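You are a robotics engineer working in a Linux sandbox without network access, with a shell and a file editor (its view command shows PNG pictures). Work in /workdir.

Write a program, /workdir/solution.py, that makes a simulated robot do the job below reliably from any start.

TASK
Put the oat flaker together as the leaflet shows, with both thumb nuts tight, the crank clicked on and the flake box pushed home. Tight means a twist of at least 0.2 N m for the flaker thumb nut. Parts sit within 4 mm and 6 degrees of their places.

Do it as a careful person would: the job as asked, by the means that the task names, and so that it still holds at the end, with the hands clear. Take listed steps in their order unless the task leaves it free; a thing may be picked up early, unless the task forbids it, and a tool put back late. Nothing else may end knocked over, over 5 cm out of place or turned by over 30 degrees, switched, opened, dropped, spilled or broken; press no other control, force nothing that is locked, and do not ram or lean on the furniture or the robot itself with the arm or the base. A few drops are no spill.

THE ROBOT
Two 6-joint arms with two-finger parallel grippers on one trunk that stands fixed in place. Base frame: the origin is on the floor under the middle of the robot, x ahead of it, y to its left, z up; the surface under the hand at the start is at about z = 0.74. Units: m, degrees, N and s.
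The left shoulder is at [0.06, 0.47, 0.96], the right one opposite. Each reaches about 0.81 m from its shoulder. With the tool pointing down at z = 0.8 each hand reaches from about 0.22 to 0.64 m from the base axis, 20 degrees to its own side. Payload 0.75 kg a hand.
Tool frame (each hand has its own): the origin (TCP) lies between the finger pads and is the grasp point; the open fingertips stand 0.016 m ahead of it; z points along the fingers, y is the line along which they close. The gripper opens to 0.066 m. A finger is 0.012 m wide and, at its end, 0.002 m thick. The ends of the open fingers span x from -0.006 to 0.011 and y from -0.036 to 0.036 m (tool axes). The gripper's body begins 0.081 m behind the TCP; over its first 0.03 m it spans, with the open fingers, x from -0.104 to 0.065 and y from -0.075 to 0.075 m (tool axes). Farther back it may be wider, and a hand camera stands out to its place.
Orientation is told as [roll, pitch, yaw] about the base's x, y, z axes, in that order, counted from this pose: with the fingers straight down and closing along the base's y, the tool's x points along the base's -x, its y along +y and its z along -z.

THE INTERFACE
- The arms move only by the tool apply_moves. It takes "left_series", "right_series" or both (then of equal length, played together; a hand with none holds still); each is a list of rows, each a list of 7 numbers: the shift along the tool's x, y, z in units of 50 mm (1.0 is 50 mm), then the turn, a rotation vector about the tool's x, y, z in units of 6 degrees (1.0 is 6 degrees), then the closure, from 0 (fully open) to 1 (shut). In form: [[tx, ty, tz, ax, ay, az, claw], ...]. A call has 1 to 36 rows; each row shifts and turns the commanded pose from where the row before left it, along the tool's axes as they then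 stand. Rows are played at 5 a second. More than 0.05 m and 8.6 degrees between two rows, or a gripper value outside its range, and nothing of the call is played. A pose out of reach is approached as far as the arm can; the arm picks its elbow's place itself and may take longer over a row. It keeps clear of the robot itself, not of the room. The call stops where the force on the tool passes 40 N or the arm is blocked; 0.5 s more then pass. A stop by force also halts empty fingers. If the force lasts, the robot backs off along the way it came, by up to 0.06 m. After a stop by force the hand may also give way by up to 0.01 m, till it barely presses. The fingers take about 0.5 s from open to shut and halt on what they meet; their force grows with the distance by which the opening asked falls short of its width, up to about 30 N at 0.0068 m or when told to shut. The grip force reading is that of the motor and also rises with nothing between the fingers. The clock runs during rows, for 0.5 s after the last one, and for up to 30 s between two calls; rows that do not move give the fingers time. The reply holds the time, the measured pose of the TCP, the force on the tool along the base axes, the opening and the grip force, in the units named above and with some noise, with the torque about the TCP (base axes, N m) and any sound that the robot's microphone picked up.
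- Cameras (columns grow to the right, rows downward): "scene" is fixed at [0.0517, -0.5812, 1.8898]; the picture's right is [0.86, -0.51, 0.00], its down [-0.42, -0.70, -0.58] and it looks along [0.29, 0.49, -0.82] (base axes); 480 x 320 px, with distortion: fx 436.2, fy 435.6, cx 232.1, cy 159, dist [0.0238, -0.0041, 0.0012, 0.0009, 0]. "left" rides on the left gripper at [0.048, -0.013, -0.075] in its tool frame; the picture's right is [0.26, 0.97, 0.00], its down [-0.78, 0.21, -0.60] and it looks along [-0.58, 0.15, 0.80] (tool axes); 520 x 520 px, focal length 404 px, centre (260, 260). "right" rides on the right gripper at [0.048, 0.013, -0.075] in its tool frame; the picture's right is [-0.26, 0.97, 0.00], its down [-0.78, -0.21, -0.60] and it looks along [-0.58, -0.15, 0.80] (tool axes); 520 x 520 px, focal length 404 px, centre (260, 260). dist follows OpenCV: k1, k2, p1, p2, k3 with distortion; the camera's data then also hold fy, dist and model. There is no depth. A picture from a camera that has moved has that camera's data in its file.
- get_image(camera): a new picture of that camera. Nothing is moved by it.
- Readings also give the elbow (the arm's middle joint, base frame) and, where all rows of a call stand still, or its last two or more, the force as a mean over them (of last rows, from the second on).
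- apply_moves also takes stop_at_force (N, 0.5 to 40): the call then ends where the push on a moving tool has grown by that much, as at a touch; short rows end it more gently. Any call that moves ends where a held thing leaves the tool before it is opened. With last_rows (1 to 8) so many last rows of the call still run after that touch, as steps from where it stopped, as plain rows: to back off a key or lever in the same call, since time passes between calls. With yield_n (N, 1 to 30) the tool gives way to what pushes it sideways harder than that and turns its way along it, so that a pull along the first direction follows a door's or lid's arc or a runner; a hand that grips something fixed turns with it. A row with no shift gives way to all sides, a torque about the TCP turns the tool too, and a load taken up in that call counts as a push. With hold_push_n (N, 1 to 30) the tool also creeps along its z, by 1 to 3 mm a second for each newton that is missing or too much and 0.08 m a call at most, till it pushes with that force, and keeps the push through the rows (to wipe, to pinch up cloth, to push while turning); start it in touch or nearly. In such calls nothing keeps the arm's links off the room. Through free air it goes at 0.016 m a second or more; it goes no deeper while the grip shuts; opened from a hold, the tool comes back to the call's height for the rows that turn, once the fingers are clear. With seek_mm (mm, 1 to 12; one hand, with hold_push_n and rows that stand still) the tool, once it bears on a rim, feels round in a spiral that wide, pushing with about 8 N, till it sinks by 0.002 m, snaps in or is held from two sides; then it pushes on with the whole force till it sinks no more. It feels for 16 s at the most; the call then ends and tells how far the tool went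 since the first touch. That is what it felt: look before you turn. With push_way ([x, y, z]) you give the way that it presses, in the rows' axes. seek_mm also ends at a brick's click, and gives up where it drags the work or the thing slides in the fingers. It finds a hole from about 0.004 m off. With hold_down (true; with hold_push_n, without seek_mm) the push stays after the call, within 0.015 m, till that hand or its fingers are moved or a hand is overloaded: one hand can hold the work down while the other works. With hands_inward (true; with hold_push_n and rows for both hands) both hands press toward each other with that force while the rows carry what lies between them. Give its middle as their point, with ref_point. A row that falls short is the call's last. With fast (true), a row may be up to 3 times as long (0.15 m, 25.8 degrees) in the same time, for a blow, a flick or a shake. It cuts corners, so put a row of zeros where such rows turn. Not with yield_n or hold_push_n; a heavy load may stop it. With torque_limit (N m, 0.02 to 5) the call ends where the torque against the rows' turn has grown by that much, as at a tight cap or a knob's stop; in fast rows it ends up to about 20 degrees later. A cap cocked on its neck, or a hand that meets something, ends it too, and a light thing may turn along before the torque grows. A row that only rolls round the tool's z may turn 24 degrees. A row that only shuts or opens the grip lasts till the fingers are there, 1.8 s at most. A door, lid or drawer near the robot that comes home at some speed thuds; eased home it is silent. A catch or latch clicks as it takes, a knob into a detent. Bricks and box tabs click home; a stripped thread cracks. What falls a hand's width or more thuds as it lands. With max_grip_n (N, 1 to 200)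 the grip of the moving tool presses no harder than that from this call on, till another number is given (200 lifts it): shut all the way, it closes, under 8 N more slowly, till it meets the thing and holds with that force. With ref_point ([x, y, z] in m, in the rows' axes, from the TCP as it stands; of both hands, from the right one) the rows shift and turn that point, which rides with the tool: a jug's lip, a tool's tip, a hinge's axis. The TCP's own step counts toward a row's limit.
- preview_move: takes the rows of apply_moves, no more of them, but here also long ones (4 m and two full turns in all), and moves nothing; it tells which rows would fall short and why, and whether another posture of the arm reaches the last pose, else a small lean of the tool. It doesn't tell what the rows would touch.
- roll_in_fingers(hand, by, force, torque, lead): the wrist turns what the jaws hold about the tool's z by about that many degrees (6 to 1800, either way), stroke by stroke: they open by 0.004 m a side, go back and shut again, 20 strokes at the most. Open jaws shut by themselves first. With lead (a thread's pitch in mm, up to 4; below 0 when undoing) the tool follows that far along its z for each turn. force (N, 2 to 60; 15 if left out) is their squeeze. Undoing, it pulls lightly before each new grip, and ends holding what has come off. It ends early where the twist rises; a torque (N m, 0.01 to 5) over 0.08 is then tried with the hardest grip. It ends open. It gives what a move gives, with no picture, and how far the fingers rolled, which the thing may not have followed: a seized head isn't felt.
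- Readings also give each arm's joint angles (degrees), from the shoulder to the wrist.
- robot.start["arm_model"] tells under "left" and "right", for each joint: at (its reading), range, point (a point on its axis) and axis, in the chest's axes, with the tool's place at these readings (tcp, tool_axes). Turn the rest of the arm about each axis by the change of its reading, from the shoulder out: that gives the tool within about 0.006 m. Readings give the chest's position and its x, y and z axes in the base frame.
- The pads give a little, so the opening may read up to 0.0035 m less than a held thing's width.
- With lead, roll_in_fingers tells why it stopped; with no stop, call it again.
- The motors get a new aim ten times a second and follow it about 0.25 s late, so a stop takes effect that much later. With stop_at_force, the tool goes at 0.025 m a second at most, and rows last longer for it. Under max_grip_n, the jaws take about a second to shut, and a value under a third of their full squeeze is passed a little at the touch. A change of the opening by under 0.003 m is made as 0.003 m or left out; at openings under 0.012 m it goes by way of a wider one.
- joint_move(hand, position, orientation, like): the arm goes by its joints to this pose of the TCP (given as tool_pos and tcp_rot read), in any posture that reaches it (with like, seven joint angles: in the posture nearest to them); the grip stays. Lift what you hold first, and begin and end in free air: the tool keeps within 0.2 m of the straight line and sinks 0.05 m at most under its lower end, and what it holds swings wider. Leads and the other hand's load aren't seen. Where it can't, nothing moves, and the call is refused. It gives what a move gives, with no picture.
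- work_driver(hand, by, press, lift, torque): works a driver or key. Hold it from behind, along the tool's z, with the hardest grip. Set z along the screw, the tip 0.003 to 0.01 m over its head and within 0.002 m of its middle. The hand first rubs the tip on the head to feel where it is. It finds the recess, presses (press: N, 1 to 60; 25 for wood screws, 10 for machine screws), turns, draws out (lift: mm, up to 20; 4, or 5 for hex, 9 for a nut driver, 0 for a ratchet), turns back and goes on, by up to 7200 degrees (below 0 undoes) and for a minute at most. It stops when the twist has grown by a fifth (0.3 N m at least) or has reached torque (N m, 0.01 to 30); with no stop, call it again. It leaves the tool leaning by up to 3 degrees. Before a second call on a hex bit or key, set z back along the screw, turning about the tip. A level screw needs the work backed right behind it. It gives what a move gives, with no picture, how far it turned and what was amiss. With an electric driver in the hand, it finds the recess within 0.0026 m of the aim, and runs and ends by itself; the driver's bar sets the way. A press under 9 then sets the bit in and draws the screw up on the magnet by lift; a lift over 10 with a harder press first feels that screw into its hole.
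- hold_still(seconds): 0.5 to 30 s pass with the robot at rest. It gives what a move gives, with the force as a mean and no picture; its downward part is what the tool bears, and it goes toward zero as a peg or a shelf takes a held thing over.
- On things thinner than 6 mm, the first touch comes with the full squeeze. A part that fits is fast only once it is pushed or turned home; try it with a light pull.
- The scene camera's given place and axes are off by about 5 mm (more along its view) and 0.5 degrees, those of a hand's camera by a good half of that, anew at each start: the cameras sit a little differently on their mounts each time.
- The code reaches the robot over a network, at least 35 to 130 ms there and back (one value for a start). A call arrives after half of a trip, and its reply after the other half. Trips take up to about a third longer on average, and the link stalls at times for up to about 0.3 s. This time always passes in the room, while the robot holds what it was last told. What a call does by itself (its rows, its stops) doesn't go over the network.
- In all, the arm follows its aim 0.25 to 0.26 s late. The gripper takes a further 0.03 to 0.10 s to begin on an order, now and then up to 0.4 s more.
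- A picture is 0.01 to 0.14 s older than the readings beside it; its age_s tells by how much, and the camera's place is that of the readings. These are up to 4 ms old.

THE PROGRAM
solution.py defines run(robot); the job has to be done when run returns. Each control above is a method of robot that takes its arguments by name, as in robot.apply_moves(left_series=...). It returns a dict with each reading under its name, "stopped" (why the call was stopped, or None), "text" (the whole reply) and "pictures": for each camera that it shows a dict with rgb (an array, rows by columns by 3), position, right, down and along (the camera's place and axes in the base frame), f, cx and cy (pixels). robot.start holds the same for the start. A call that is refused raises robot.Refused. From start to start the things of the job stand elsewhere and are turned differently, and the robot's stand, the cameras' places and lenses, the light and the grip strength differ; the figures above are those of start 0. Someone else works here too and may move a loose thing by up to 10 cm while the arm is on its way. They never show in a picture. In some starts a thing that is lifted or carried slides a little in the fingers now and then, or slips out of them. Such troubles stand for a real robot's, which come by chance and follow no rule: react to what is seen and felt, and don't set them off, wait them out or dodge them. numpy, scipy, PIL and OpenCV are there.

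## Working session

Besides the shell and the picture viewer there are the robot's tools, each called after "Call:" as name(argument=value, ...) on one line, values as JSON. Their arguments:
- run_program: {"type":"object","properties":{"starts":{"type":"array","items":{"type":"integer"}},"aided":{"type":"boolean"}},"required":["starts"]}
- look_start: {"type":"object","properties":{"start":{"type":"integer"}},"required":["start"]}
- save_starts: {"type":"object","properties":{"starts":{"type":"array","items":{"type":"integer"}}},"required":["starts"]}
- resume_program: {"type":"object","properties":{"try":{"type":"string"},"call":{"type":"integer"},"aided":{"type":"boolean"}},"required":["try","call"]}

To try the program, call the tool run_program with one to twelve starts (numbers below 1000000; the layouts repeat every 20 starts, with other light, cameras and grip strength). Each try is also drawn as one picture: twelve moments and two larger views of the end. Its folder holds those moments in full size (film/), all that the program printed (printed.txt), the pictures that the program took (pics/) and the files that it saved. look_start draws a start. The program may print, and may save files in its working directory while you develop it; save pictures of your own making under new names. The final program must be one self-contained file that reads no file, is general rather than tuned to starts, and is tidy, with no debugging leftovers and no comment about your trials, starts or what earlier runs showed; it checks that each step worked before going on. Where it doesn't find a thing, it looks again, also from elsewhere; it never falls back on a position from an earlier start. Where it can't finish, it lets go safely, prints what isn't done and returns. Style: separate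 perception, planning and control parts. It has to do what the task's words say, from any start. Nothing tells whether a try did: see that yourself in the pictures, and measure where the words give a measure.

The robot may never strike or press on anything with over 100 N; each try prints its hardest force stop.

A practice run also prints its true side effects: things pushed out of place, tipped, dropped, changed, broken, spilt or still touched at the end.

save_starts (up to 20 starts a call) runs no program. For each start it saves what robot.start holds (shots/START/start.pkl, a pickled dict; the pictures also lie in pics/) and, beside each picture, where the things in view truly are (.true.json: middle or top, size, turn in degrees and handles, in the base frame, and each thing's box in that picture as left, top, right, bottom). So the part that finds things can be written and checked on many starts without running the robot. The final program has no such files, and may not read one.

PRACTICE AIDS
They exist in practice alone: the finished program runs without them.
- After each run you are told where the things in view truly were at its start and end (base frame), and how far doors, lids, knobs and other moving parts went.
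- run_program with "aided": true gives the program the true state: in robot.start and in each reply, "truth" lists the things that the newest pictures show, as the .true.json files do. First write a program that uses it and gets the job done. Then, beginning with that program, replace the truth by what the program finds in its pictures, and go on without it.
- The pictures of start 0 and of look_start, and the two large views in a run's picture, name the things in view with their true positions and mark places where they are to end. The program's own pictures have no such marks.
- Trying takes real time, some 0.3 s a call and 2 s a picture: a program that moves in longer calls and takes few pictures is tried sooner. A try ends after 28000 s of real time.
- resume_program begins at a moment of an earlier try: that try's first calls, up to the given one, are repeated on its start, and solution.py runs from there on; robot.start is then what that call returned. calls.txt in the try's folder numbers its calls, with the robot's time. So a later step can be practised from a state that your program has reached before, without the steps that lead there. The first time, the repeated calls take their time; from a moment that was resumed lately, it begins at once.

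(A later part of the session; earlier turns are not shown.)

```bash
cd /workdir && cat src/d_chain.py src/e_perception.py
```

```text
# ======================================================================================
# Kinematics
# ======================================================================================

class Chain:
    """An arm of waist, shoulder, elbow and a roll-pitch-roll wrist. Angles are in radians."""

    MOVING = [0, 1, 3, 4, 5, 6]
    AXES = (EZ, EY, EY, EX, EY, EX)
    TOOL_AXES = np.array([-EZ, EY, EX]).T

    def __init__(self, model, chest):
        self.offsets = np.zeros(6)
        self.shoulder, elbow, wrist, tcp = np.array([*model["point"][1::2], model["tcp"]]) + chest
        self.lengths = np.linalg.norm([elbow - self.shoulder, wrist - elbow, tcp - wrist], axis=1)
        axes = Rotation.from_matrix(np.transpose(model["tool_axes"])).as_matrix()
        outward = unit((wrist - self.shoulder) * (1, 1, 0))
        upper, lower = (np.arctan2(-link[2], link @ outward) for link in (elbow - self.shoulder, wrist - elbow))
        joints = self.with_wrist(np.radians(heading(outward)), upper, lower - upper, axes, np.sign(model["at"][5]))
        self.signs = np.sign((self.jacobian(joints, tcp)[3:].T * np.array(model["axis"])[self.MOVING]).sum(1))
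        self.modelled = joints
        self.zero = joints - self.signs * np.radians(model["at"])[self.MOVING]
        self.low, self.high = np.sort([self.from_readings(ends) for ends in np.transpose(model["range"])], axis=0)

    def corrected(self, errors):
        """The same arm with six joint offsets and a shift of its base."""
        chain = copy.copy(self)
        chain.offsets, chain.shoulder = errors[:6], self.shoulder + errors[6:]
        return chain

    def from_readings(self, degrees):
        return self.zero + self.signs * np.radians(degrees)[self.MOVING]

    def to_readings(self, joints):
        return np.insert(np.degrees((joints - self.zero) * self.signs), 2, 0.0).tolist()

    def links(self, joints):
        """The frame that follows each joint, and last the tool's."""
        rotation, position, frames = np.eye(3), self.shoulder, []
        upper_arm, forearm, hand = self.lengths
        for axis, angle, length in zip(self.AXES, joints + self.offsets, (0, upper_arm, forearm, 0, 0, hand)):
            rotation = rotation @ turn(axis * angle)
            frames.append(pose(rotation, position))
            position = position + rotation[:, 0] * length
        return frames + [pose(rotation @ self.TOOL_AXES, position)]

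    def tool(self, joints):
        return self.links(joints)[-1]

    def jacobian(self, joints, point):
        frames = np.array(self.links(joints)[:6])
        axes = np.einsum("nij,nj->ni", frames[:, :3, :3], self.AXES)
        return np.c_[np.cross(axes, point - frames[:, :3, 3]), axes].T

    def solve(self, tool, bend=1):
        """Joints for a tool pose, with the wrist bent down (1) or up (-1); None if out of reach."""
        upper_arm, forearm, hand = self.lengths
        x, y, z = tool[:3, 3] - hand * tool[:3, 2] - self.shoulder
        cosine = (x * x + y * y + z * z - upper_arm ** 2 - forearm ** 2) / (2 * upper_arm * forearm)
        if abs(cosine) >= 1:
            return None
        waist, elbow = np.arctan2(y, x), np.arccos(cosine)
        shoulder = np.arctan2(-z, np.hypot(x, y)) - np.arctan2(forearm * np.sin(elbow), upper_arm + forearm * cosine)
        return self.with_wrist(waist, shoulder, elbow, tool, bend) - self.offsets

    def with_wrist(self, waist, shoulder, elbow, tool, bend):
        wrist = (turn(EZ * waist) @ turn(EY * (shoulder + elbow))).T @ tool[:3, :3] @ self.TOOL_AXES.T
        return np.array([waist, shoulder, elbow, np.arctan2(bend * wrist[1, 0], -bend * wrist[2, 0]),
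                         bend * np.arccos(np.clip(wrist[0, 0], -1, 1)),
                         np.arctan2(bend * wrist[0, 1], bend * wrist[0, 2])])

    def drawn_in(self, tool, elbow=22):
        """The pose, moved level toward the shoulder as far as it takes to keep the elbow bent by so many degrees."""
        upper_arm, forearm, hand = self.lengths
        x, y, z = tool[:3, 3] - hand * tool[:3, 2] - self.shoulder
        room = upper_arm ** 2 + forearm ** 2 + 2 * upper_arm * forearm * np.cos(np.radians(elbow)) - z * z
        return shifted(tool, np.array([x, y, 0]) * min(0.0, np.sqrt(max(room, 0.01)) / np.hypot(x, y) - 1))

    def polished(self, joints, tool):
        """Coarsely read joints, made to agree with a finely read tool pose."""
        weights = 1 / spread(0.1, 0.03)
        motion = self.jacobian(joints, tool[:3, 3]) * weights[:, None]
        miss = difference(tool, self.tool(joints)) * weights
        return joints + np.linalg.solve(motion.T @ motion + np.eye(6) / np.radians(1) ** 2, motion.T @ miss)

    def margin(self, joints):
        """Degrees left before a joint's stop, a straight elbow or a straight wrist."""
        if joints is None:
            return -np.inf
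        room = np.degrees(np.minimum(joints - self.low, self.high - joints)).min()
        return min(room, (np.degrees(joints[2]) - 20) / 2, np.degrees(abs(joints[4])) - 10)


# ======================================================================================
# Perception
# ======================================================================================

# Material, share of a picture, and mean and spread of its tones, counted from the fingers' black.
PALETTE = [
    (BACKGROUND, 8, (-0.07, 0.22, 1.40), (0.020, 0.035, 0.35)),
    (BACKGROUND, 8, (0.01, 0.26, 1.40), (0.016, 0.030, 0.35)),
    (BACKGROUND, 1, (0.00, 0.25, 1.00), (0.200, 0.300, 0.80)),
    (WOOD, 3, (0.06, 0.46, 1.05), (0.024, 0.065, 0.45)),
    (WALNUT, 2, (0.19, 0.23, 0.55), (0.035, 0.055, 0.40)),
    (GREEN, 3, (-0.23, 0.16, 0.43), (0.070, 0.040, 0.35)),
    (BRASS, 2, (-0.20, 1.10, 0.90), (0.080, 0.200, 0.35)),
    (BLACK, 2, (0.01, -0.02, 0.15), (0.025, 0.055, 0.28)),
    (STEEL, 2, (0.02, 0.12, 0.90), (0.020, 0.090, 0.35)),
]
TELLING = (WOOD, WALNUT, GREEN, BRASS, BLACK)
DIRECTIONS = 8
SEARCH_BORDER = 90

Outline = namedtuple("Outline", "points pixels normals weights sides")
Sighting = namedtuple("Sighting", "place firmness quality support")


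def tones(rgb):
    """Redness (which shadows leave alone), yellowness and brightness."""
    red, green, blue = np.moveaxis(np.log(cv2.GaussianBlur(rgb.astype(np.float32), (0, 0), 1) + 8), -1, 0)
    return np.dstack([red - 1.47 * green + 0.47 * blue, 1.15 * green - blue, green])


def sample(image, pixels, how=cv2.INTER_LINEAR):
    return cv2.remap(image, pixels.astype(np.float32), None, how)


class Picture:
    """A hand camera's picture, prepared for matching shapes to it."""

    def __init__(self, shot, camera, black, fingers=None):
        self.camera, self.fingers = camera, [fingers] if fingers else []
        self.shot, self.rgb, self.black = shot, shot["rgb"], black
        self.focal, self.centre = shot["f"], np.array([shot["cx"], shot["cy"]]) - 0.5
        self.size = np.array(self.rgb.shape[1::-1])
        self.hidden = self.silhouette(self.fingers)
        self.clear = 1.0 - cv2.dilate(self.hidden, np.ones((9, 9))).astype(np.float32)
        red, green, blue = np.moveaxis(cv2.GaussianBlur(self.rgb.astype(np.float32), (0, 0), 0.7), -1, 0)
        channels = np.dstack([(red + green + blue) / 3, 2 * (red - green), 1.5 * (green - blue)])
        self.slopes = cv2.Sobel(channels, -1, 1, 0) / 8, cv2.Sobel(channels, -1, 0, 1) / 8
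        self.level = channels[..., 0] + 12

    @cached_property
    def likeness(self):
        """For each material, how likely each pixel is to show it."""
        colours = tones(self.rgb) - np.float32(self.black)
        odds = np.zeros((FINGER + 1, *self.level.shape), np.float32)
        for material, share, mean, deviation in PALETTE:
            scaled = (colours - np.float32(mean)) / np.float32(deviation)
            odds[material] += share / np.prod(deviation) * (1 + np.einsum("ijk,ijk->ij", scaled, scaled) / 5) ** -4
        return odds / odds.sum(0)

    @cached_property
    def evidence(self):
        """Half-size maps for searching: edges by direction, then materials; zero where nothing shows."""
        maps = []
        for angle in np.arange(DIRECTIONS) * np.pi / DIRECTIONS:
            slope = cv2.addWeighted(self.slopes[0], np.cos(angle), self.slopes[1], np.sin(angle), 0)
            maps.append(np.sqrt(np.einsum("ijk,ijk->ij", slope, slope)) / self.level)
        edges = np.maximum(0, maps - 2 * np.roll(maps, DIRECTIONS // 2, axis=0)) ** 2
        maps = [cv2.dilate(edge / (edge + 0.04 ** 2), np.ones((4, 4))) - 0.3 for edge in edges]
        maps += list(self.likeness - 0.4)
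        return np.pad([cv2.pyrDown(one * self.clear) for one in maps], [(0, 0)] + [(SEARCH_BORDER,) * 2] * 2)

    def pixels(self, points):
        local = carry(inverse(self.camera), points)
        return local[..., :2] / np.maximum(local[..., 2:], 0.003) * self.focal + self.centre

    def on_level(self, pixels, height):
        """The points at a given height that show at these pixels."""
        rays = np.insert((pixels - self.centre) / self.focal, 2, 1, axis=-1) @ self.camera[:3, :3].T
        return self.camera[:3, 3] + rays * (height - self.camera[2, 3]) / np.minimum(rays[..., 2:], -1e-3)

    def silhouette(self, bodies):
        mask = np.zeros(self.rgb.shape[:2], np.uint8)
        for shape, place in bodies:
            for _, points in shape.recipe:
                points = carry(place, points * MM)
                if carry(inverse(self.camera), points)[:, 2].min() > 0.003:
                    cv2.fillConvexPoly(mask, cv2.convexHull(np.round(self.pixels(points)).astype(np.int32)), 1)
        return mask

    def outline(self, shape, place, others=(), spacing=4):
        """Points on those edges of a shape that should show, and the materials on both sides of each."""
        eye = self.camera[:3, 3]
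        a, b, share = shape.edge_samples(carry(inverse(place), eye), spacing / self.focal)
        points = shape.corners[a] * share[:, None] + shape.corners[b] * (1 - share[:, None])
        rays = carry(place, points) - eye
        ranges = np.linalg.norm(rays, axis=1)
        across = np.cross(rays, (shape.corners[a] - shape.corners[b]) @ place[:3, :3].T)
        across /= np.linalg.norm(across, axis=1)[:, None]
        rays = np.vstack([rays / ranges[:, None] + across * side / self.focal for side in (-0.7, 0.7, 0)])
        depths, materials, facings = np.full(len(rays), 9.0), np.zeros(len(rays), int), np.zeros_like(rays)
        for body, where in [(shape, place), *others]:
            distance, face = body.cast(carry(inverse(where), eye), rays @ where[:3, :3])
            nearer = distance < depths
            depths[nearer], materials[nearer] = distance[nearer], body.materials[face[nearer]]
            facings[nearer] = body.planes[face[nearer], :3] @ where[:3, :3].T
        depths, materials, facings = depths.reshape(3, -1), materials.reshape(3, -1), facings.reshape(3, -1, 3)
        weights = np.select([materials[0] != materials[1], (facings[0] * facings[1]).sum(1) < 0.9,
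                             np.abs(depths[0] - depths[1]) > 0.004], [1.0, 0.6, 0.3], 0.0)
        normals = across @ self.camera[:3, :2]
        normals /= np.linalg.norm(normals, axis=1)[:, None]
        shows = (weights > 0) & (depths[2] > ranges - 0.3 * MM)
        return Outline(points[shows], self.pixels(carry(place, points[shows])), normals[shows], weights[shows],
                       materials[:2, shows].T)

    def usable(self, outline):
        """The part of an outline that lies in the picture and off the fingers' own edges."""
        inside = ((outline.pixels > 5) & (outline.pixels < self.size - 6)).all(1)
        column, row = np.round(outline.pixels[inside]).astype(int).T
        rim = cv2.morphologyEx(self.hidden, cv2.MORPH_GRADIENT, np.ones((7, 7)))
        return Outline(*(field[inside][rim[row, column] == 0] for field in outline))

    def crossings(self, outline, reach):
        """Offsets (pixels) along each normal of an outline, and how much each looks like that edge."""
        steps = np.arange(-reach - 2.5, reach + 2.51, 0.5)
        normals = outline.normals[:, None].astype(np.float32)
        tangents = normals[..., ::-1] * np.float32((1, -1))
        lines = outline.pixels[:, None] + normals * steps[:, None]
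        right, down = (sum(sample(slope, lines + tangents * aside, cv2.INTER_CUBIC) for aside in (-1.5, 0, 1.5)) / 3
                       for slope in self.slopes)
        across, along = (np.linalg.norm(right * way[..., :1] + down * way[..., 1:], axis=2)
                         for way in (normals, tangents))
        before, middle, after = across[:, 4:-6], across[:, 5:-5], across[:, 6:-4]
        contrast = (np.maximum(0, across - 2 * along) / (sample(self.level, lines) + 1))[:, 5:-5] ** 2
        strength = (middle > before) * (middle >= after) * contrast / (contrast + 0.025 ** 2)
        plain = ~np.isin(outline.sides, (STEEL, HOLE, FINGER)).any(1)
        for material in np.intersect1d(outline.sides, TELLING):
            likeness = sample(self.likeness[material], lines)
            for side, seen in enumerate((likeness[:, :-10], likeness[:, 10:])):
                here, there = outline.sides[:, side] == material, outline.sides[:, 1 - side] == material
                strength[here] *= np.minimum(1, 0.25 + 1.5 * seen[here])
                strength[there & ~here & plain] *= np.minimum(1, 1.75 - 1.5 * seen[there & ~here & plain])
        return steps[5:-5] + np.clip((before - after) / (4 * (before + after - 2 * middle) - 1e-9), -1, 1), strength

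    def sensitivity(self, points, normals, place):
        """How far points of a shape move along their normals (pixels) as its pose is nudged."""
        arms = points @ place[:3, :3].T
        local = carry(inverse(self.camera), arms + place[:3, 3])
        pull = np.c_[normals, -(normals * local[:, :2]).sum(1) / local[:, 2]] * self.focal / local[:, 2:]
        pull = pull @ self.camera[:3, :3].T
        return np.c_[pull, np.cross(arms, pull)]

    def slide(self, shape, place, prior, others, reach):
        """Slides a shape's outline over the picture; gives the best score and the pose that goes with it."""
        outline = self.outline(shape, place, others, 6)
        radius = int(min(reach, SEARCH_BORDER - 2) / 2)
        direction = np.round(np.arctan2(*outline.normals.T[::-1]) / np.pi * DIRECTIONS).astype(int) % DIRECTIONS
        probes = [(direction, outline.pixels, outline.weights)]
        border = outline.sides[:, 0] != outline.sides[:, 1]
        for materials, way in zip(outline.sides.T, (-4, 4)):
            weights = np.isin(materials, TELLING) * 0.5 + (materials == STEEL) * 0.3
            probes += [(DIRECTIONS + materials, outline.pixels + way * outline.normals, weights * outline.weights),
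                       (DIRECTIONS + materials, outline.pixels - way * outline.normals, -weights * border)]
        channels, pixels, weights = (np.concatenate(field) for field in zip(*probes))
        windows = sliding_window_view(self.evidence, (2 * radius + 1,) * 2, axis=(1, 2))
        corners = np.round(pixels / 2).astype(int) + SEARCH_BORDER - radius
        used = (weights != 0) & ((corners >= 0) & (corners < windows.shape[2:0:-1])).all(1)
        if not used.any():
            return 0.0, place
        scores = np.tensordot(np.float32(weights[used]), windows[channels[used], corners[used, 1], corners[used, 0]], 1)
        row, column = np.unravel_index(scores.argmax(), scores.shape)
        motion = self.sensitivity(np.tile(outline.points.mean(0), (2, 1)), np.eye(2), place)[:, :3]
        shift = np.linalg.solve(motion.T @ motion + prior[:3, :3] / 100, motion.T @ [column - radius, row - radius] * 2)
        return scores.max(), shifted(place, shift)

    def fit(self, shape, place, guess, prior, others=(), widths=(4, 2.5, 1.5, 1), creases=True):
        """Draws a shape from a pose onto the picture's edges; the prior ties it to the guess."""
        for width in widths:
            outline = self.usable(self.outline(shape, place, [*others, *self.fingers]))
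            if not creases:
                outline = Outline(*(field[outline.weights == 1] for field in outline))
            if len(outline.points) < 10:
                return Sighting(place, np.zeros((6, 6)), 0.0, 0.0)
            offsets, strengths = self.crossings(outline, 3 * width)
            for _ in range(5):
                moved = ((self.pixels(carry(place, outline.points)) - outline.pixels) * outline.normals).sum(1)
                gaps = offsets - moved[:, None]
                matches = strengths * np.exp(-0.5 * (gaps / width) ** 2)
                total = matches.sum(1) + 1e-9
                motion = self.sensitivity(outline.points, outline.normals, place)
                weighted = motion.T * outline.weights * total / (total + 0.15) / (2 * width) ** 2
                pull = weighted @ ((matches * gaps).sum(1) / total) + prior @ difference(guess, place)
                place = nudged(place, np.linalg.solve(weighted @ motion + prior, pull))
        support = matches.max(1) @ outline.weights
        return Sighting(place, weighted @ motion, support / outline.weights.sum(), support)

    def track(self, shape, guess, prior, others=()):
        """The best match of a shape near where it is thought to be."""
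        doubt = np.sqrt(np.linalg.eigvalsh(np.linalg.inv(prior)[:3, :3]).max())
        reach = 2.5 * doubt * self.focal / np.linalg.norm(carry(guess, shape.middle) - self.camera[:3, 3])
        _, slid = self.slide(shape, guess, prior, others, reach)
        return max(self.fit(shape, guess, guess, prior, others, (2.5, 1.5, 1)),
                   self.fit(shape, slid, guess, prior, others, (5, 3.5, 2.5, 1.5, 1)), key=merit)

    def patches(self, shape, height, allowed, count=3):
        """Points at the given height where the picture has most of a shape's colours."""
        materials = np.setdiff1d(shape.materials, [HOLE, STEEL] if np.isin(shape.materials, TELLING).any() else [])
        weight = (self.likeness[materials].sum(0) * self.clear)[::4, ::4]
        grid = np.dstack(np.meshgrid(np.arange(0, self.size[0], 4), np.arange(0, self.size[1], 4)))
        points = self.on_level(grid, height)
        radius = shape.radius * self.focal / np.linalg.norm(self.on_level(self.centre, height) - self.camera[:3, 3])
        weight = cv2.GaussianBlur(weight, (0, 0), radius / 10) * allowed(points)
        found = []
        while len(found) < count and weight.max() > 0.04:
            found.append(points[np.unravel_index(weight.argmax(), weight.shape)])
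            weight[np.linalg.norm(points - found[-1], axis=2) < 0.8 * shape.radius] = 0
        return found

    def search(self, shape, lies, prior, allowed, others=()):
        """Matches of a shape that lies in one of the given ways at an unknown spot, the best first."""
        found = []
        for spot in self.patches(shape, carry(lies[0], shape.middle)[2], allowed):
            reach = 0.8 * shape.radius * self.focal / np.linalg.norm(spot - self.camera[:3, 3])
            guesses = [shifted(lie, (spot - carry(lie, shape.middle)) * (1, 1, 0)) for lie in lies]
            found += sorted((self.slide(shape, guess, prior, others, reach) for guess in guesses),
                            key=lambda match: -match[0])[:3]
        best = [place for score, place in sorted(found, key=lambda match: -match[0])[:5] if score > 0]
        return sorted((self.fit(shape, place, place, prior, others, (6, 4, 2.5, 1.5, 1)) for place in best),
                      key=merit, reverse=True)

    def showing(self, shape, place, others=()):
        """How many edge points of a shape this picture should show."""
        return self.usable(self.outline(shape, place, [*others, *self.fingers])).weights.sum()

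    def convinces(self, kind, sighting, prior, others=()):
        """Whether a match is good, shows most of the part and beats the parts that look like it."""
        if sighting.quality < 0.45 or sighting.support < 0.35 * self.outline(kind.shape, sighting.place).weights.sum():
            return False
        rivals = [self.fit(shape, sighting.place @ flip, sighting.place @ flip, prior, others, (1.5, 1))
                  for shape, flip in kind.rivals]
        return all(merit(sighting) > merit(rival) + 1.5 for rival in rivals)


def merit(sighting):
    """Edge points that were found, less a share of those that were looked for."""
    return sighting.support * (1 - 0.3 / max(sighting.quality, 0.01))


def camera_pose(shot):
    axes = Rotation.from_matrix(np.transpose([shot["right"], shot["down"], shot["along"]])).as_matrix()
    return pose(axes, shot["position"])


class Eye:
    """A hand camera: where it sits on the tool and how it renders black."""

    def __init__(self, shot, read_tool):
        self.given_mount = self.mount = inverse(read_tool) @ camera_pose(shot)
        self.black = None
        self.black = np.median(tones(shot["rgb"])[self.picture(shot, np.eye(4), FULL_GAP).hidden > 0], axis=0)

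    def read_tool(self, shot):
        return camera_pose(shot) @ inverse(self.given_mount)

    def picture(self, shot, tool, gap):
        return Picture(shot, tool @ self.mount, self.black, (Shape(finger_solids(gap)), tool))

    def find_mount(self, shots, gap):
        """Finds the camera's true place on the tool from the fingers' edges in some pictures."""
        blades = Shape([(BLACK, points) for _, points in finger_solids(gap)[:2]])
        prior, errors = firmness(spread(3, 0.25)), []
        for shot in shots:
            picture = Picture(shot, self.given_mount, self.black)
            _, slid = picture.slide(blades, np.eye(4), prior, (), 40)
            found = picture.fit(blades, slid, np.eye(4), prior, widths=(10, 7, 5, 3, 2, 1.5, 1, 1), creases=False)
            errors.append(difference(found.place, np.eye(4)))
        print('mount', np.round(np.median(errors, 0) / spread(1, 1), 2), np.round(np.std(errors, 0) / spread(1, 1), 2))  #DBG
        self.mount = inverse(nudged(np.eye(4), np.median(errors, axis=0))) @ self.given_mount


Reading = namedtuple("Reading", "arm joints camera sighting stand")
ARM_ERRORS = np.r_[np.radians((0.7, 1, 1, 3, 3, 3)), 0.01, 0.003, 0.002]


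def calibrate(arms, readings, table_height):
    """The arms' true kinematics and the frame's pose at each of its stands, from sightings of the frame."""
    stands = {reading.stand: reading.sighting.place for reading in readings}
    weights = []
    for reading in readings:
        steadiness = firmness(spread(0.7, 0.15), pivot=reading.camera[:3, 3] - reading.sighting.place[:3, 3])
        doubt = np.linalg.inv(reading.sighting.firmness + firmness(spread(100, 20))) + np.linalg.inv(steadiness)
        weights.append(np.linalg.inv(np.linalg.cholesky(doubt)))

    def unpack(values):
        places = {stand: flat_pose(x, y, values[18], np.degrees(yaw))
                  for stand, (x, y, yaw) in zip(stands, values[19:].reshape(-1, 3))}
        return {arm: arm.read.corrected(errors) for arm, errors in zip(arms, values[:18].reshape(2, 9))}, places

    def misses(values):
        chains, places = unpack(values)
        result = [values[:18] / np.tile(ARM_ERRORS, 2), [(values[18] - table_height) / 0.002]]
        for (arm, joints, camera, sighting, stand), weight in zip(readings, weights):
            seen = chains[arm].tool(joints) @ arm.eye.mount @ inverse(camera) @ sighting.place
            result.append(weight @ difference(seen, places[stand]))
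        return np.concatenate(result)

    first = [(*place[:2, 3], np.radians(heading(place[:, 0]))) for place in stands.values()]
    solution = least_squares(misses, np.r_[np.zeros(18), table_height, np.ravel(first)], loss="soft_l1", f_scale=2)
    if len(readings) == 15: print('calib', np.round(solution.x[:18] / np.tile(np.r_[[np.radians(1)] * 6, [MM] * 3], 2), 1), np.round(solution.x[18:] * 1000), np.round(np.linalg.norm(solution.fun[19:].reshape(-1, 6), axis=1), 1))  #DBG
    return unpack(solution.x)


class TableMap:
    """Which cells of the table top are bare, by their colour in pictures from known places."""

    CELL, CORNER, CELLS = 0.004, np.array([0.1, -0.7]), (175, 350)

    def __init__(self, pictures, frame_shape, frame):
        cells = np.moveaxis(np.indices(self.CELLS), 0, -1) * self.CELL + self.CORNER
        points = np.insert(cells, 2, frame[2, 3], axis=2)
        colours, seen = [], []
        for picture in pictures:
            pixels = picture.pixels(points)
            behind_frame = cv2.dilate(picture.silhouette([(frame_shape, frame)]), np.ones((9, 9)))
            colours.append(sample(cv2.GaussianBlur(tones(picture.rgb), (0, 0), 1.5), pixels) - picture.black)
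            seen.append(sample(picture.clear * (1 - behind_frame), pixels) > 0.99)
        colours, seen = np.array(colours), np.array(seen)
        around = (np.abs(carry(inverse(frame), points)[..., :2]) < (0.11, 0.1)).all(2)
        alike = (np.abs(colours - np.median(colours[seen & around], axis=0)) < (0.045, 0.15, 1.3)).all(3)
        self.bare = cv2.medianBlur(np.uint8(2 * (alike & seen).sum(0) > seen.sum(0)), 5) > 0

    def is_bare(self, points):
        cells = np.clip(np.round((points[:, :2] - self.CORNER) / self.CELL).astype(int), 0, np.array(self.CELLS) - 1)
        return self.bare[tuple(cells.T)]
```

```bash
cd /workdir && cat src/f_planning.py src/g_control.py src/h_job.py
```

```text
# ======================================================================================
# Planning
# ======================================================================================

class Trouble(Exception):
    """A step did not work out."""


def raised(tool, height):
    return shifted(tool, EZ * max(0.0, height - tool[2, 3]))


def level_path(arm, start, end, height):
    """Joint positions from start to end on which the tool stays above a height."""
    count = 2 + int(np.abs(np.degrees(end - start) / (3.5, 4, 5, 8, 7, 7)).max())
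    path = np.linspace(start, end, count + 1)[1:]
    for joints in path[:-1]:
        lifted = arm.joints_for(arm.chain.drawn_in(raised(arm.chain.tool(joints), height), 8))
        joints[:3] = lifted[:3]
    return list(path)


def fewest_joints(motion, wish):
    """A joint step for a small correction. Each joint that moves lands a little off, so few are used."""
    scatter = np.linalg.norm(motion, axis=0) * np.radians((0.06, 0.15, 0.15, 0.12, 0.15, 0.12))
    best = np.inf, None
    for count in range(1, 7):
        for used in map(list, itertools.combinations(range(6), count)):
            step = np.zeros(6)
            step[used] = np.linalg.lstsq(motion[:, used], wish, rcond=1e-2)[0]
            cost = ((motion @ step - wish) ** 2).sum() + 0.5 * (scatter[used] ** 2).sum()
            best = min(best, (cost, step), key=lambda entry: entry[0])
    return best[1]


def viewpoint(arm, point, distance, yaw, tilt, lowest):
    """A reachable tool pose, turned about as wished, from which the camera looks at a point."""
    options = []
    for more_yaw, more_tilt, farther in itertools.product(range(-60, 61, 15), range(-20, 31, 10), (0, 0.04, 0.1, 0.2)):
        rotation = leaning(yaw + more_yaw, tilt + more_tilt)
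        tool = pose(rotation, point - rotation @ carry(arm.eye.mount, EZ * (distance + farther)))
        options.append((abs(more_yaw) + 1.5 * abs(more_tilt) + 400 * farther, tool))
    for _, tool in sorted(options, key=lambda option: option[0]):
        if tool[2, 3] > lowest and tool[0, 3] > 0.2 and arm.margin(tool, 1) > 3:
            return tool
    raise Trouble(f"the {arm.side} camera cannot be brought to look at {np.round(point, 2)}")


def work_spot(frame, table, shoulders):
    """Where to slide the frame, over bare table, so that both arms reach it well."""
    footprint = np.array(list(itertools.product(np.linspace(-0.076, 0.06, 24), np.linspace(-0.09, 0.09, 30))))
    footprint = footprint @ frame[:2, :2].T + frame[:2, 3]
    options = []
    for way in np.radians(np.arange(95, 266, 5)):
        for length in np.arange(0, 0.25, 0.004):
            shift = length * np.array([np.cos(way), np.sin(way)])
            covered = (np.abs((footprint + shift - frame[:2, 3]) @ frame[:2, :2]) < (0.08, 0.094)).all(1)
            if not (covered | table.is_bare(footprint + shift)).all():
                break
            reach = max(np.linalg.norm(frame[:2, 3] + shift - shoulder[:2]) for shoulder in shoulders)
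            options.append((max(reach, 0.55) + 0.03 * length, *shift))
    return shifted(frame, (*min(options)[1:], 0))


Plan = namedtuple("Plan", "grip twin bend")
BACK_OFF = 0.045


@cache
def hand(gap):
    return Shape(hand_solids(gap))


def opening(grip, room=22 * MM):
    return min(FULL_GAP, grip.width + room)


def withdrawn(tool, distance=BACK_OFF):
    return shifted(tool, -distance * tool[:3, 2])


def strain(arm, tools, bend):
    """A cost that grows as any of the tool poses nears the arm's limits."""
    margin = min(arm.margin(tool, bend) for tool in tools)
    return max(0.0, 10 - margin) ** 2 / 2 if margin > -2 else np.inf


def crowding(room):
    """A cost that grows as the hand comes close to other things."""
    return 3 * max(0.0, 5 - room / MM) ** 2


def plan_transfer(arm, kind, place, around, target, approach, flaker, floor):
    """The grip that suits both picking a part up among other things and bringing it to its target."""
    options = []
    for grip, bend in itertools.product(kind.grips, (1, -1)):
        pick = place @ grip.tool
        cost = grip.cost + 0.3 * angle_between(pick[:3, 2], -EZ) + strain(arm, (pick, withdrawn(pick)), bend)
        for twin in kind.twins if cost < np.inf else ():
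            put = target @ twin @ grip.tool
            if put[2, 2] < -0.45:
                more = 0.3 * angle_between(put[:3, 2], -EZ) + strain(arm, (put, shifted(put, -approach)), bend)
                options.append((cost + more + 10 * (bend < 0) + 8 * put[0, 0], Plan(grip, twin, bend), pick, put))
    best = np.inf, None
    for cost, plan, pick, put in sorted(options, key=lambda option: option[0])[:150]:
        if cost >= best[0]:
            break
        wide, narrow = hand(opening(plan.grip)), hand(opening(plan.grip, 8 * MM))
        cost += crowding(clearance(wide, pick, around)) + crowding(clearance(narrow, put, [flaker]))
        cost += crowding(carry(pick, wide.corners)[:, 2].min() - floor + 2 * MM)
        best = min(best, (cost, plan), key=lambda entry: entry[0])
    if best[1] is None:
        raise Trouble(f"no way to hold the {kind.shape.name} was found")
    _p = best[1]; _a, _b = place @ _p.grip.tool, target @ _p.twin @ _p.grip.tool; print(f'plan {kind.shape.name} cost {best[0]:.0f} bend {_p.bend} pick z', _a[:3, 2], 'x', _a[:3, 0], f'm{arm.margin(_a, _p.bend):.0f} put z', _b[:3, 2], 'x', _b[:3, 0], f'm{arm.margin(_b, _p.bend):.0f} room {1000 * clearance(hand(opening(_p.grip, 8 * MM)), _b, [flaker]):.1f}')  #DBG
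    return best[1]


def plan_pull(arm, frame, spot):
    """A grip on the front edge of the cheek that leads on the way to the spot."""
    side = -1 if heading(frame[:, 3] - spot[:, 3]) + 5 * heading(frame[:, 0]) > 0 else 1
    options = []
    for grip, bend in itertools.product(grips((-34, 37 * side, 42), 0, 18.1, (0,), range(45, 66, 5), best_tilt=55), (1, -1)):
        tools = withdrawn(frame @ grip.tool, 0.06), frame @ grip.tool, spot @ grip.tool
        room = clearance(hand(opening(grip)), grip.tool, [(FRAME, SAME)])
        options.append((grip.cost + strain(arm, tools, bend) + crowding(room) + 10 * (bend < 0), Plan(grip, SAME, bend)))
    cost, plan = min(options, key=lambda option: option[0])
    if cost == np.inf:
        raise Trouble("the frame is out of reach")
    return plan
# ======================================================================================
# Control
# ======================================================================================

ROW_SHIFT, ROW_TURN, ROWS_PER_CALL = 0.05, 6.0, 36
MOST_LEAD = np.radians(6)


class Arm:
    """Moves one arm to true tool poses, allowing for its joint offsets and friction."""

    def __init__(self, robot, side):
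        self.robot, self.side = robot, side
        self.read = self.chain = Chain(robot.start["arm_model"][side], robot.start["chest position"])
        self.note(robot.start)
        self.eye = Eye(robot.start["pictures"][side], self.read.tool(self.read.modelled))
        self.lags = np.radians([(-0.1, 0.2, -0.1, -0.1, -0.1, -0.1), (0.1, 1.7, 0.5, 0.2, 0.3, 0.2)])
        self.aim, self.aim_known, self.claw = self.joints - self.lags.mean(0), False, 0.0

    def note(self, reply):
        rotation = Rotation.from_euler("xyz", reply[self.side + "_tcp_rot"], degrees=True).as_matrix() @ TOOL_DOWN
        self.joints = self.read.polished(self.read.from_readings(reply[self.side + "_joint angles"]),
                                         pose(rotation, reply[self.side + "_tool_pos"]))
        self.gap = reply[self.side + "_finger_gap"]
        self.force, self.moment = np.array(reply[self.side + "_ft_force"]), np.array(reply[self.side + "_moment"])
        self.reply = reply

    @property
    def tool(self):
        return self.chain.tool(self.joints)

    @property
    def bend(self):
        return 1 if self.joints[4] >= 0 else -1

    def joints_for(self, tool, bend=None):
        return self.chain.solve(tool, bend or self.bend)

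    def margin(self, tool, bend=None):
        return self.chain.margin(self.joints_for(tool, bend))

    def look(self):
        shot = self.robot.get_image(camera=self.side)["pictures"][self.side]
        self.joints = self.read.polished(self.joints, self.eye.read_tool(shot))
        return self.eye.picture(shot, self.tool, self.gap)

    def play(self, aims, **options):
        """Sends the motors through joint aims, a row or more each. Tells whether all rows were played."""
        rows, passed = [], [self.aim]
        for aim in aims:
            start = passed[-1]
            step = difference(self.read.tool(aim), self.read.tool(start))
            count = 1 + int(max(np.linalg.norm(step[:3]) / 0.045, np.degrees(np.linalg.norm(step[3:])) / 8,
                                np.degrees(np.abs(aim - start).max()) / 15))
            for between in np.linspace(start, aim, count + 1)[1:]:
                row = inverse(self.read.tool(passed[-1])) @ self.read.tool(between)
                rows.append(np.r_[row[:3, 3] / ROW_SHIFT, np.degrees(turn_vector(row)) / ROW_TURN, self.claw].tolist())
                passed.append(between)
        for first in range(0, len(rows), ROWS_PER_CALL):
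            self.note(self.robot.apply_moves(**{self.side + "_series": rows[first:first + ROWS_PER_CALL]}, **options))
            if self.reply["stopped"]:
                self.forget_aim()
                return False
        self.aim = passed[-1]
        return True

    def forget_aim(self):
        self.aim, self.aim_known = self.joints.copy(), False

    def jump(self, aim):
        """Goes to a joint aim by the robot's own planner, which also makes the aim known again."""
        tool = self.read.tool(aim)
        angles = Rotation.from_matrix(tool[:3, :3] @ TOOL_DOWN).as_euler("xyz", degrees=True)
        self.note(self.robot.joint_move(hand=self.side, position=tool[:3, 3].tolist(), orientation=angles.tolist(),
                                        like=self.read.to_readings(aim)))
        self.aim, self.aim_known = aim, True
        if self.reply["stopped"]:
            self.forget_aim()

    def follow(self, path, free=True, **options):
        """Runs through joint positions, aiming past each by what the joints trail. In free air that is learnt."""
        reached, ways, aims = self.joints, np.zeros(6), []
        slack = np.radians(0.15)
        lag = np.clip(self.joints - self.aim, self.lags[0] - slack, self.lags[1] + slack)
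        for joints in path:
            moves = np.abs(joints - reached) > np.radians(0.04)
            ways = np.where(moves, np.sign(joints - reached), ways)
            reached = np.where(moves, joints, reached)
            aims.append(reached - np.select([ways > 0, ways < 0], self.lags, lag))
        if not self.play(aims + aims[-1:], **options):
            return False
        if free:
            surprise = np.clip(self.joints - reached, -np.radians(1), np.radians(1))
            self.lags += 0.4 * surprise * [ways > 0, ways < 0]
            self.lags = np.where(self.lags[0] > self.lags[1], self.lags.mean(0), self.lags)
        return True

    def glide(self, goal, pace=0.02, **options):
        """Moves the tool along a straight line, easing in at its end."""
        start = self.tool
        step = difference(goal, start)
        count = 1 + int(max(np.linalg.norm(step[:3]) / pace, np.linalg.norm(step[3:]) / np.radians(6)))
        shares = np.r_[np.arange(1, count), count - 0.4, count - 0.1, count] / count
        return self.follow([self.joints_for(self.chain.drawn_in(nudged(start, step * share), 8)) for share in shares],
                           **options)

    def settle(self, goal, tolerance=1.0 * MM, point=(0, 0, 0), way=None, tries=6):
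        """Corrects the pose until a point of the tool is within tolerance; along the given way less is asked."""
        for _ in range(tries):
            miss = carry(goal, point) - carry(self.tool, point)
            if way is not None:
                miss -= 0.7 * (miss @ way) * way
            if np.linalg.norm(miss) < tolerance and np.linalg.norm(difference(goal, self.tool)[3:]) < np.radians(0.8):
                return True
            motion = self.chain.jacobian(self.joints, carry(self.tool, point)) / spread(1, 0.8)[:, None]
            wish = np.r_[miss, difference(goal, self.tool)[3:]] / spread(1, 0.8)
            self.follow([self.joints + fewest_joints(motion, wish)])
        return False

    def travel(self, goal, height, bend=None):
        """Goes up to a height of the tool, across and down to the goal."""
        bend = bend or self.bend
        if self.tool[2, 3] < height - 0.01:
            self.glide(self.chain.drawn_in(raised(self.tool, height)), 0.03)
        above = self.joints_for(self.chain.drawn_in(raised(goal, height)), bend)
        if bend != self.bend:
            self.jump(above - self.lags[1])
        else:
            if not self.aim_known:
                self.jump(self.aim)
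            self.follow(level_path(self, self.joints, above, height))
        if np.linalg.norm(goal[:3, 3] - self.tool[:3, 3]) > 0.008:
            self.glide(goal, 0.03)

    def open(self, gap=FULL_GAP):
        self.claw = float(np.clip(1 - gap / FULL_GAP, 0, 1))
        self.play([self.aim])

    def shut(self):
        self.open(0.0)

    def relax(self):
        """Takes the strain off whatever the hand is pressing on."""
        self.play([self.joints - self.lags.mean(0)] * 2)

    def force_to(self, goal, gain=0.8):
        """Adds what the joints still lack to their aims, so that they bear harder toward the goal."""
        aim = self.aim + gain * (self.joints_for(self.chain.drawn_in(goal, 8)) - self.joints)
        return self.play([np.clip(aim, self.joints - MOST_LEAD, self.joints + MOST_LEAD)])
# ======================================================================================
# The job
# ======================================================================================

TABLE_HEIGHT = 0.74
FRAME_VIEWS = [(30, 0, 0.3), (75, -20, 0.26), (50, 20, 0.32), (0, -25, 0.26), (-35, 5, 0.3), (10, 20, 0.34)]


def on_table(points):
    return (points[..., 0] > 0.15) & (points[..., 0] < 0.8) & (np.abs(points[..., 1]) < 0.75)


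class Job:
    def __init__(self, robot):
        self.arms = self.left, self.right = Arm(robot, "left"), Arm(robot, "right")
        self.frame, self.table, self.readings = None, None, []
        self.safe_height = TABLE_HEIGHT + 0.22

    def other(self, arm):
        return self.right if arm is self.left else self.left

    def park(self, arm):
        rest = pose(leaning(0, 0), (0.33, 0.9 * arm.chain.shoulder[1], self.safe_height + 0.04))
        if np.linalg.norm(arm.tool[:3, 3] - rest[:3, 3]) > 0.08:
            arm.travel(rest, self.safe_height, 1)

    def look_at(self, arm, point, distance, yaw=0.0, tilt=0.0):
        """A picture of a point; the yaw counts from the direction in which the arm reaches for it."""
        yaw += heading(point - arm.chain.shoulder)
        arm.travel(viewpoint(arm, point, distance, yaw, tilt, self.safe_height), self.safe_height, 1)
        return arm.look()

    def find_frame(self):
        lies = [flat_pose(0, 0, TABLE_HEIGHT, yaw) for yaw in range(-72, 73, 12)]
        for x, y in ((0.5, 0.05), (0.5, -0.05), (0.5, 0.2), (0.5, -0.2), (0.38, 0.05), (0.62, -0.05)):
            arm = self.left if y > 0 else self.right
            self.park(self.other(arm))
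            picture = self.look_at(arm, np.array([x, y, TABLE_HEIGHT + 0.05]), 0.38, np.sign(y) * 35, -5)
            found = picture.search(FRAME, lies, firmness(spread((50, 50, 20), (4, 4, 10))), on_table)
            if found and found[0].quality > 0.45 and found[0].support > 80:
                return arm, found[0].place
        raise Trouble("the frame was not found")

    def study_frame(self, arm, stand, views):
        """Sights the frame from several sides and calibrates the arm on it; gives the joints and pictures."""
        self.park(self.other(arm))
        taken = []
        for yaw, tilt, distance in views:
            yaw *= np.sign(arm.chain.shoulder[1])
            picture = self.look_at(arm, carry(self.frame, (0, 0, 0.06)), distance, yaw, tilt)
            taken.append((arm, arm.joints, picture.shot))
            known = sum(reading.arm is arm for reading in self.readings)
            sighting = picture.track(FRAME, self.frame, firmness(spread(20, 4) if known < 3 else spread(10, 2)))
            if sighting.quality > 0.45 and sighting.support > 80:
                self.readings.append(Reading(arm, arm.joints, picture.camera, sighting, stand))
                chains, places = calibrate(self.arms, self.readings, TABLE_HEIGHT)
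                self.frame = places[stand]
                for each in self.arms:
                    each.chain = chains[each]
        return taken

    def get_bearings(self):
        for arm in self.arms:
            shots = [arm.robot.start["pictures"][arm.side]]
            arm.travel(pose(leaning(0, 0), (0.4, 0.7 * arm.chain.shoulder[1], 1.03)), self.safe_height, 1)
            shots.append(arm.look().shot)
            self.park(arm)
            arm.eye.find_mount(shots + [arm.look().shot], arm.gap)
        first, self.frame = self.find_frame()
        taken = self.study_frame(first, 0, FRAME_VIEWS)
        for yaw in (20, 70):
            front = carry(self.frame, (-0.14, -0.4 * self.frame[1, 3], 0))
            shot = self.look_at(first, front, 0.4, yaw * np.sign(first.chain.shoulder[1]), -30).shot
            taken.append((first, first.joints, shot))
        self.table = TableMap([arm.eye.picture(shot, arm.chain.tool(joints), FULL_GAP)
                               for arm, joints, shot in taken], FRAME, self.frame)
        cv2.imwrite('map.png', self.table.bare[::-1, ::-1] * np.uint8(255))  #DBG
        self.pull_frame(first, work_spot(self.frame, self.table, [arm.chain.shoulder for arm in self.arms]))
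        self.study_frame(first, 1, FRAME_VIEWS[1:4])
        self.study_frame(self.other(first), 1, FRAME_VIEWS)

    def pull_frame(self, arm, spot):
        grip, _, bend = plan_pull(arm, self.frame, spot)
        print('pull', self.frame[:3, 3] * 1000, spot[:3, 3] * 1000, grip.tool[:3, 3] * 1000, grip.tool[:3, 2], bend)  #DBG
        arm.travel(withdrawn(self.frame @ grip.tool, 0.06), self.safe_height, bend)
        self.frame = arm.look().track(FRAME, self.frame, firmness(spread(3, 0.7))).place
        arm.open(opening(grip))
        arm.glide(self.frame @ grip.tool, 0.012)
        arm.settle(self.frame @ grip.tool, 2 * MM, tries=2)
        arm.shut()
        start, shift = arm.tool, spot[:3, 3] - self.frame[:3, 3]
        way, length = unit(shift), np.linalg.norm(shift)
        for _ in range(12):  #DBG
            arm.force_to(shifted(start, EZ * 0.004)); print('  lift', difference(arm.tool, start) / spread(1, 1), arm.force, np.degrees(arm.aim - arm.joints))  #DBG
        start = shifted(start, EZ * 0.004)
        for _ in range(40):
            gone = (arm.tool[:3, 3] - start[:3, 3]) @ way
            print('  ', f'{gone * 1000:.0f}', difference(arm.tool, shifted(start, way * gone)) / spread(1, 1), arm.force, arm.gap)  #DBG
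            if gone > length - 3 * MM:
                break
            arm.force_to(shifted(start, way * min(length, gone + 0.015)))
        arm.relax()
        arm.open(opening(grip))
        self.frame = shifted(self.frame, (arm.tool[:3, 3] - start[:3, 3]) * (1, 1, 0))
        arm.glide(withdrawn(arm.tool, 0.06))
        arm.open()
        self.frame = arm.look().track(FRAME, self.frame, firmness(spread((8, 8, 2), (0.7, 0.7, 8)))).place


def run(robot):
    job = Job(robot)
    job.get_bearings()
```

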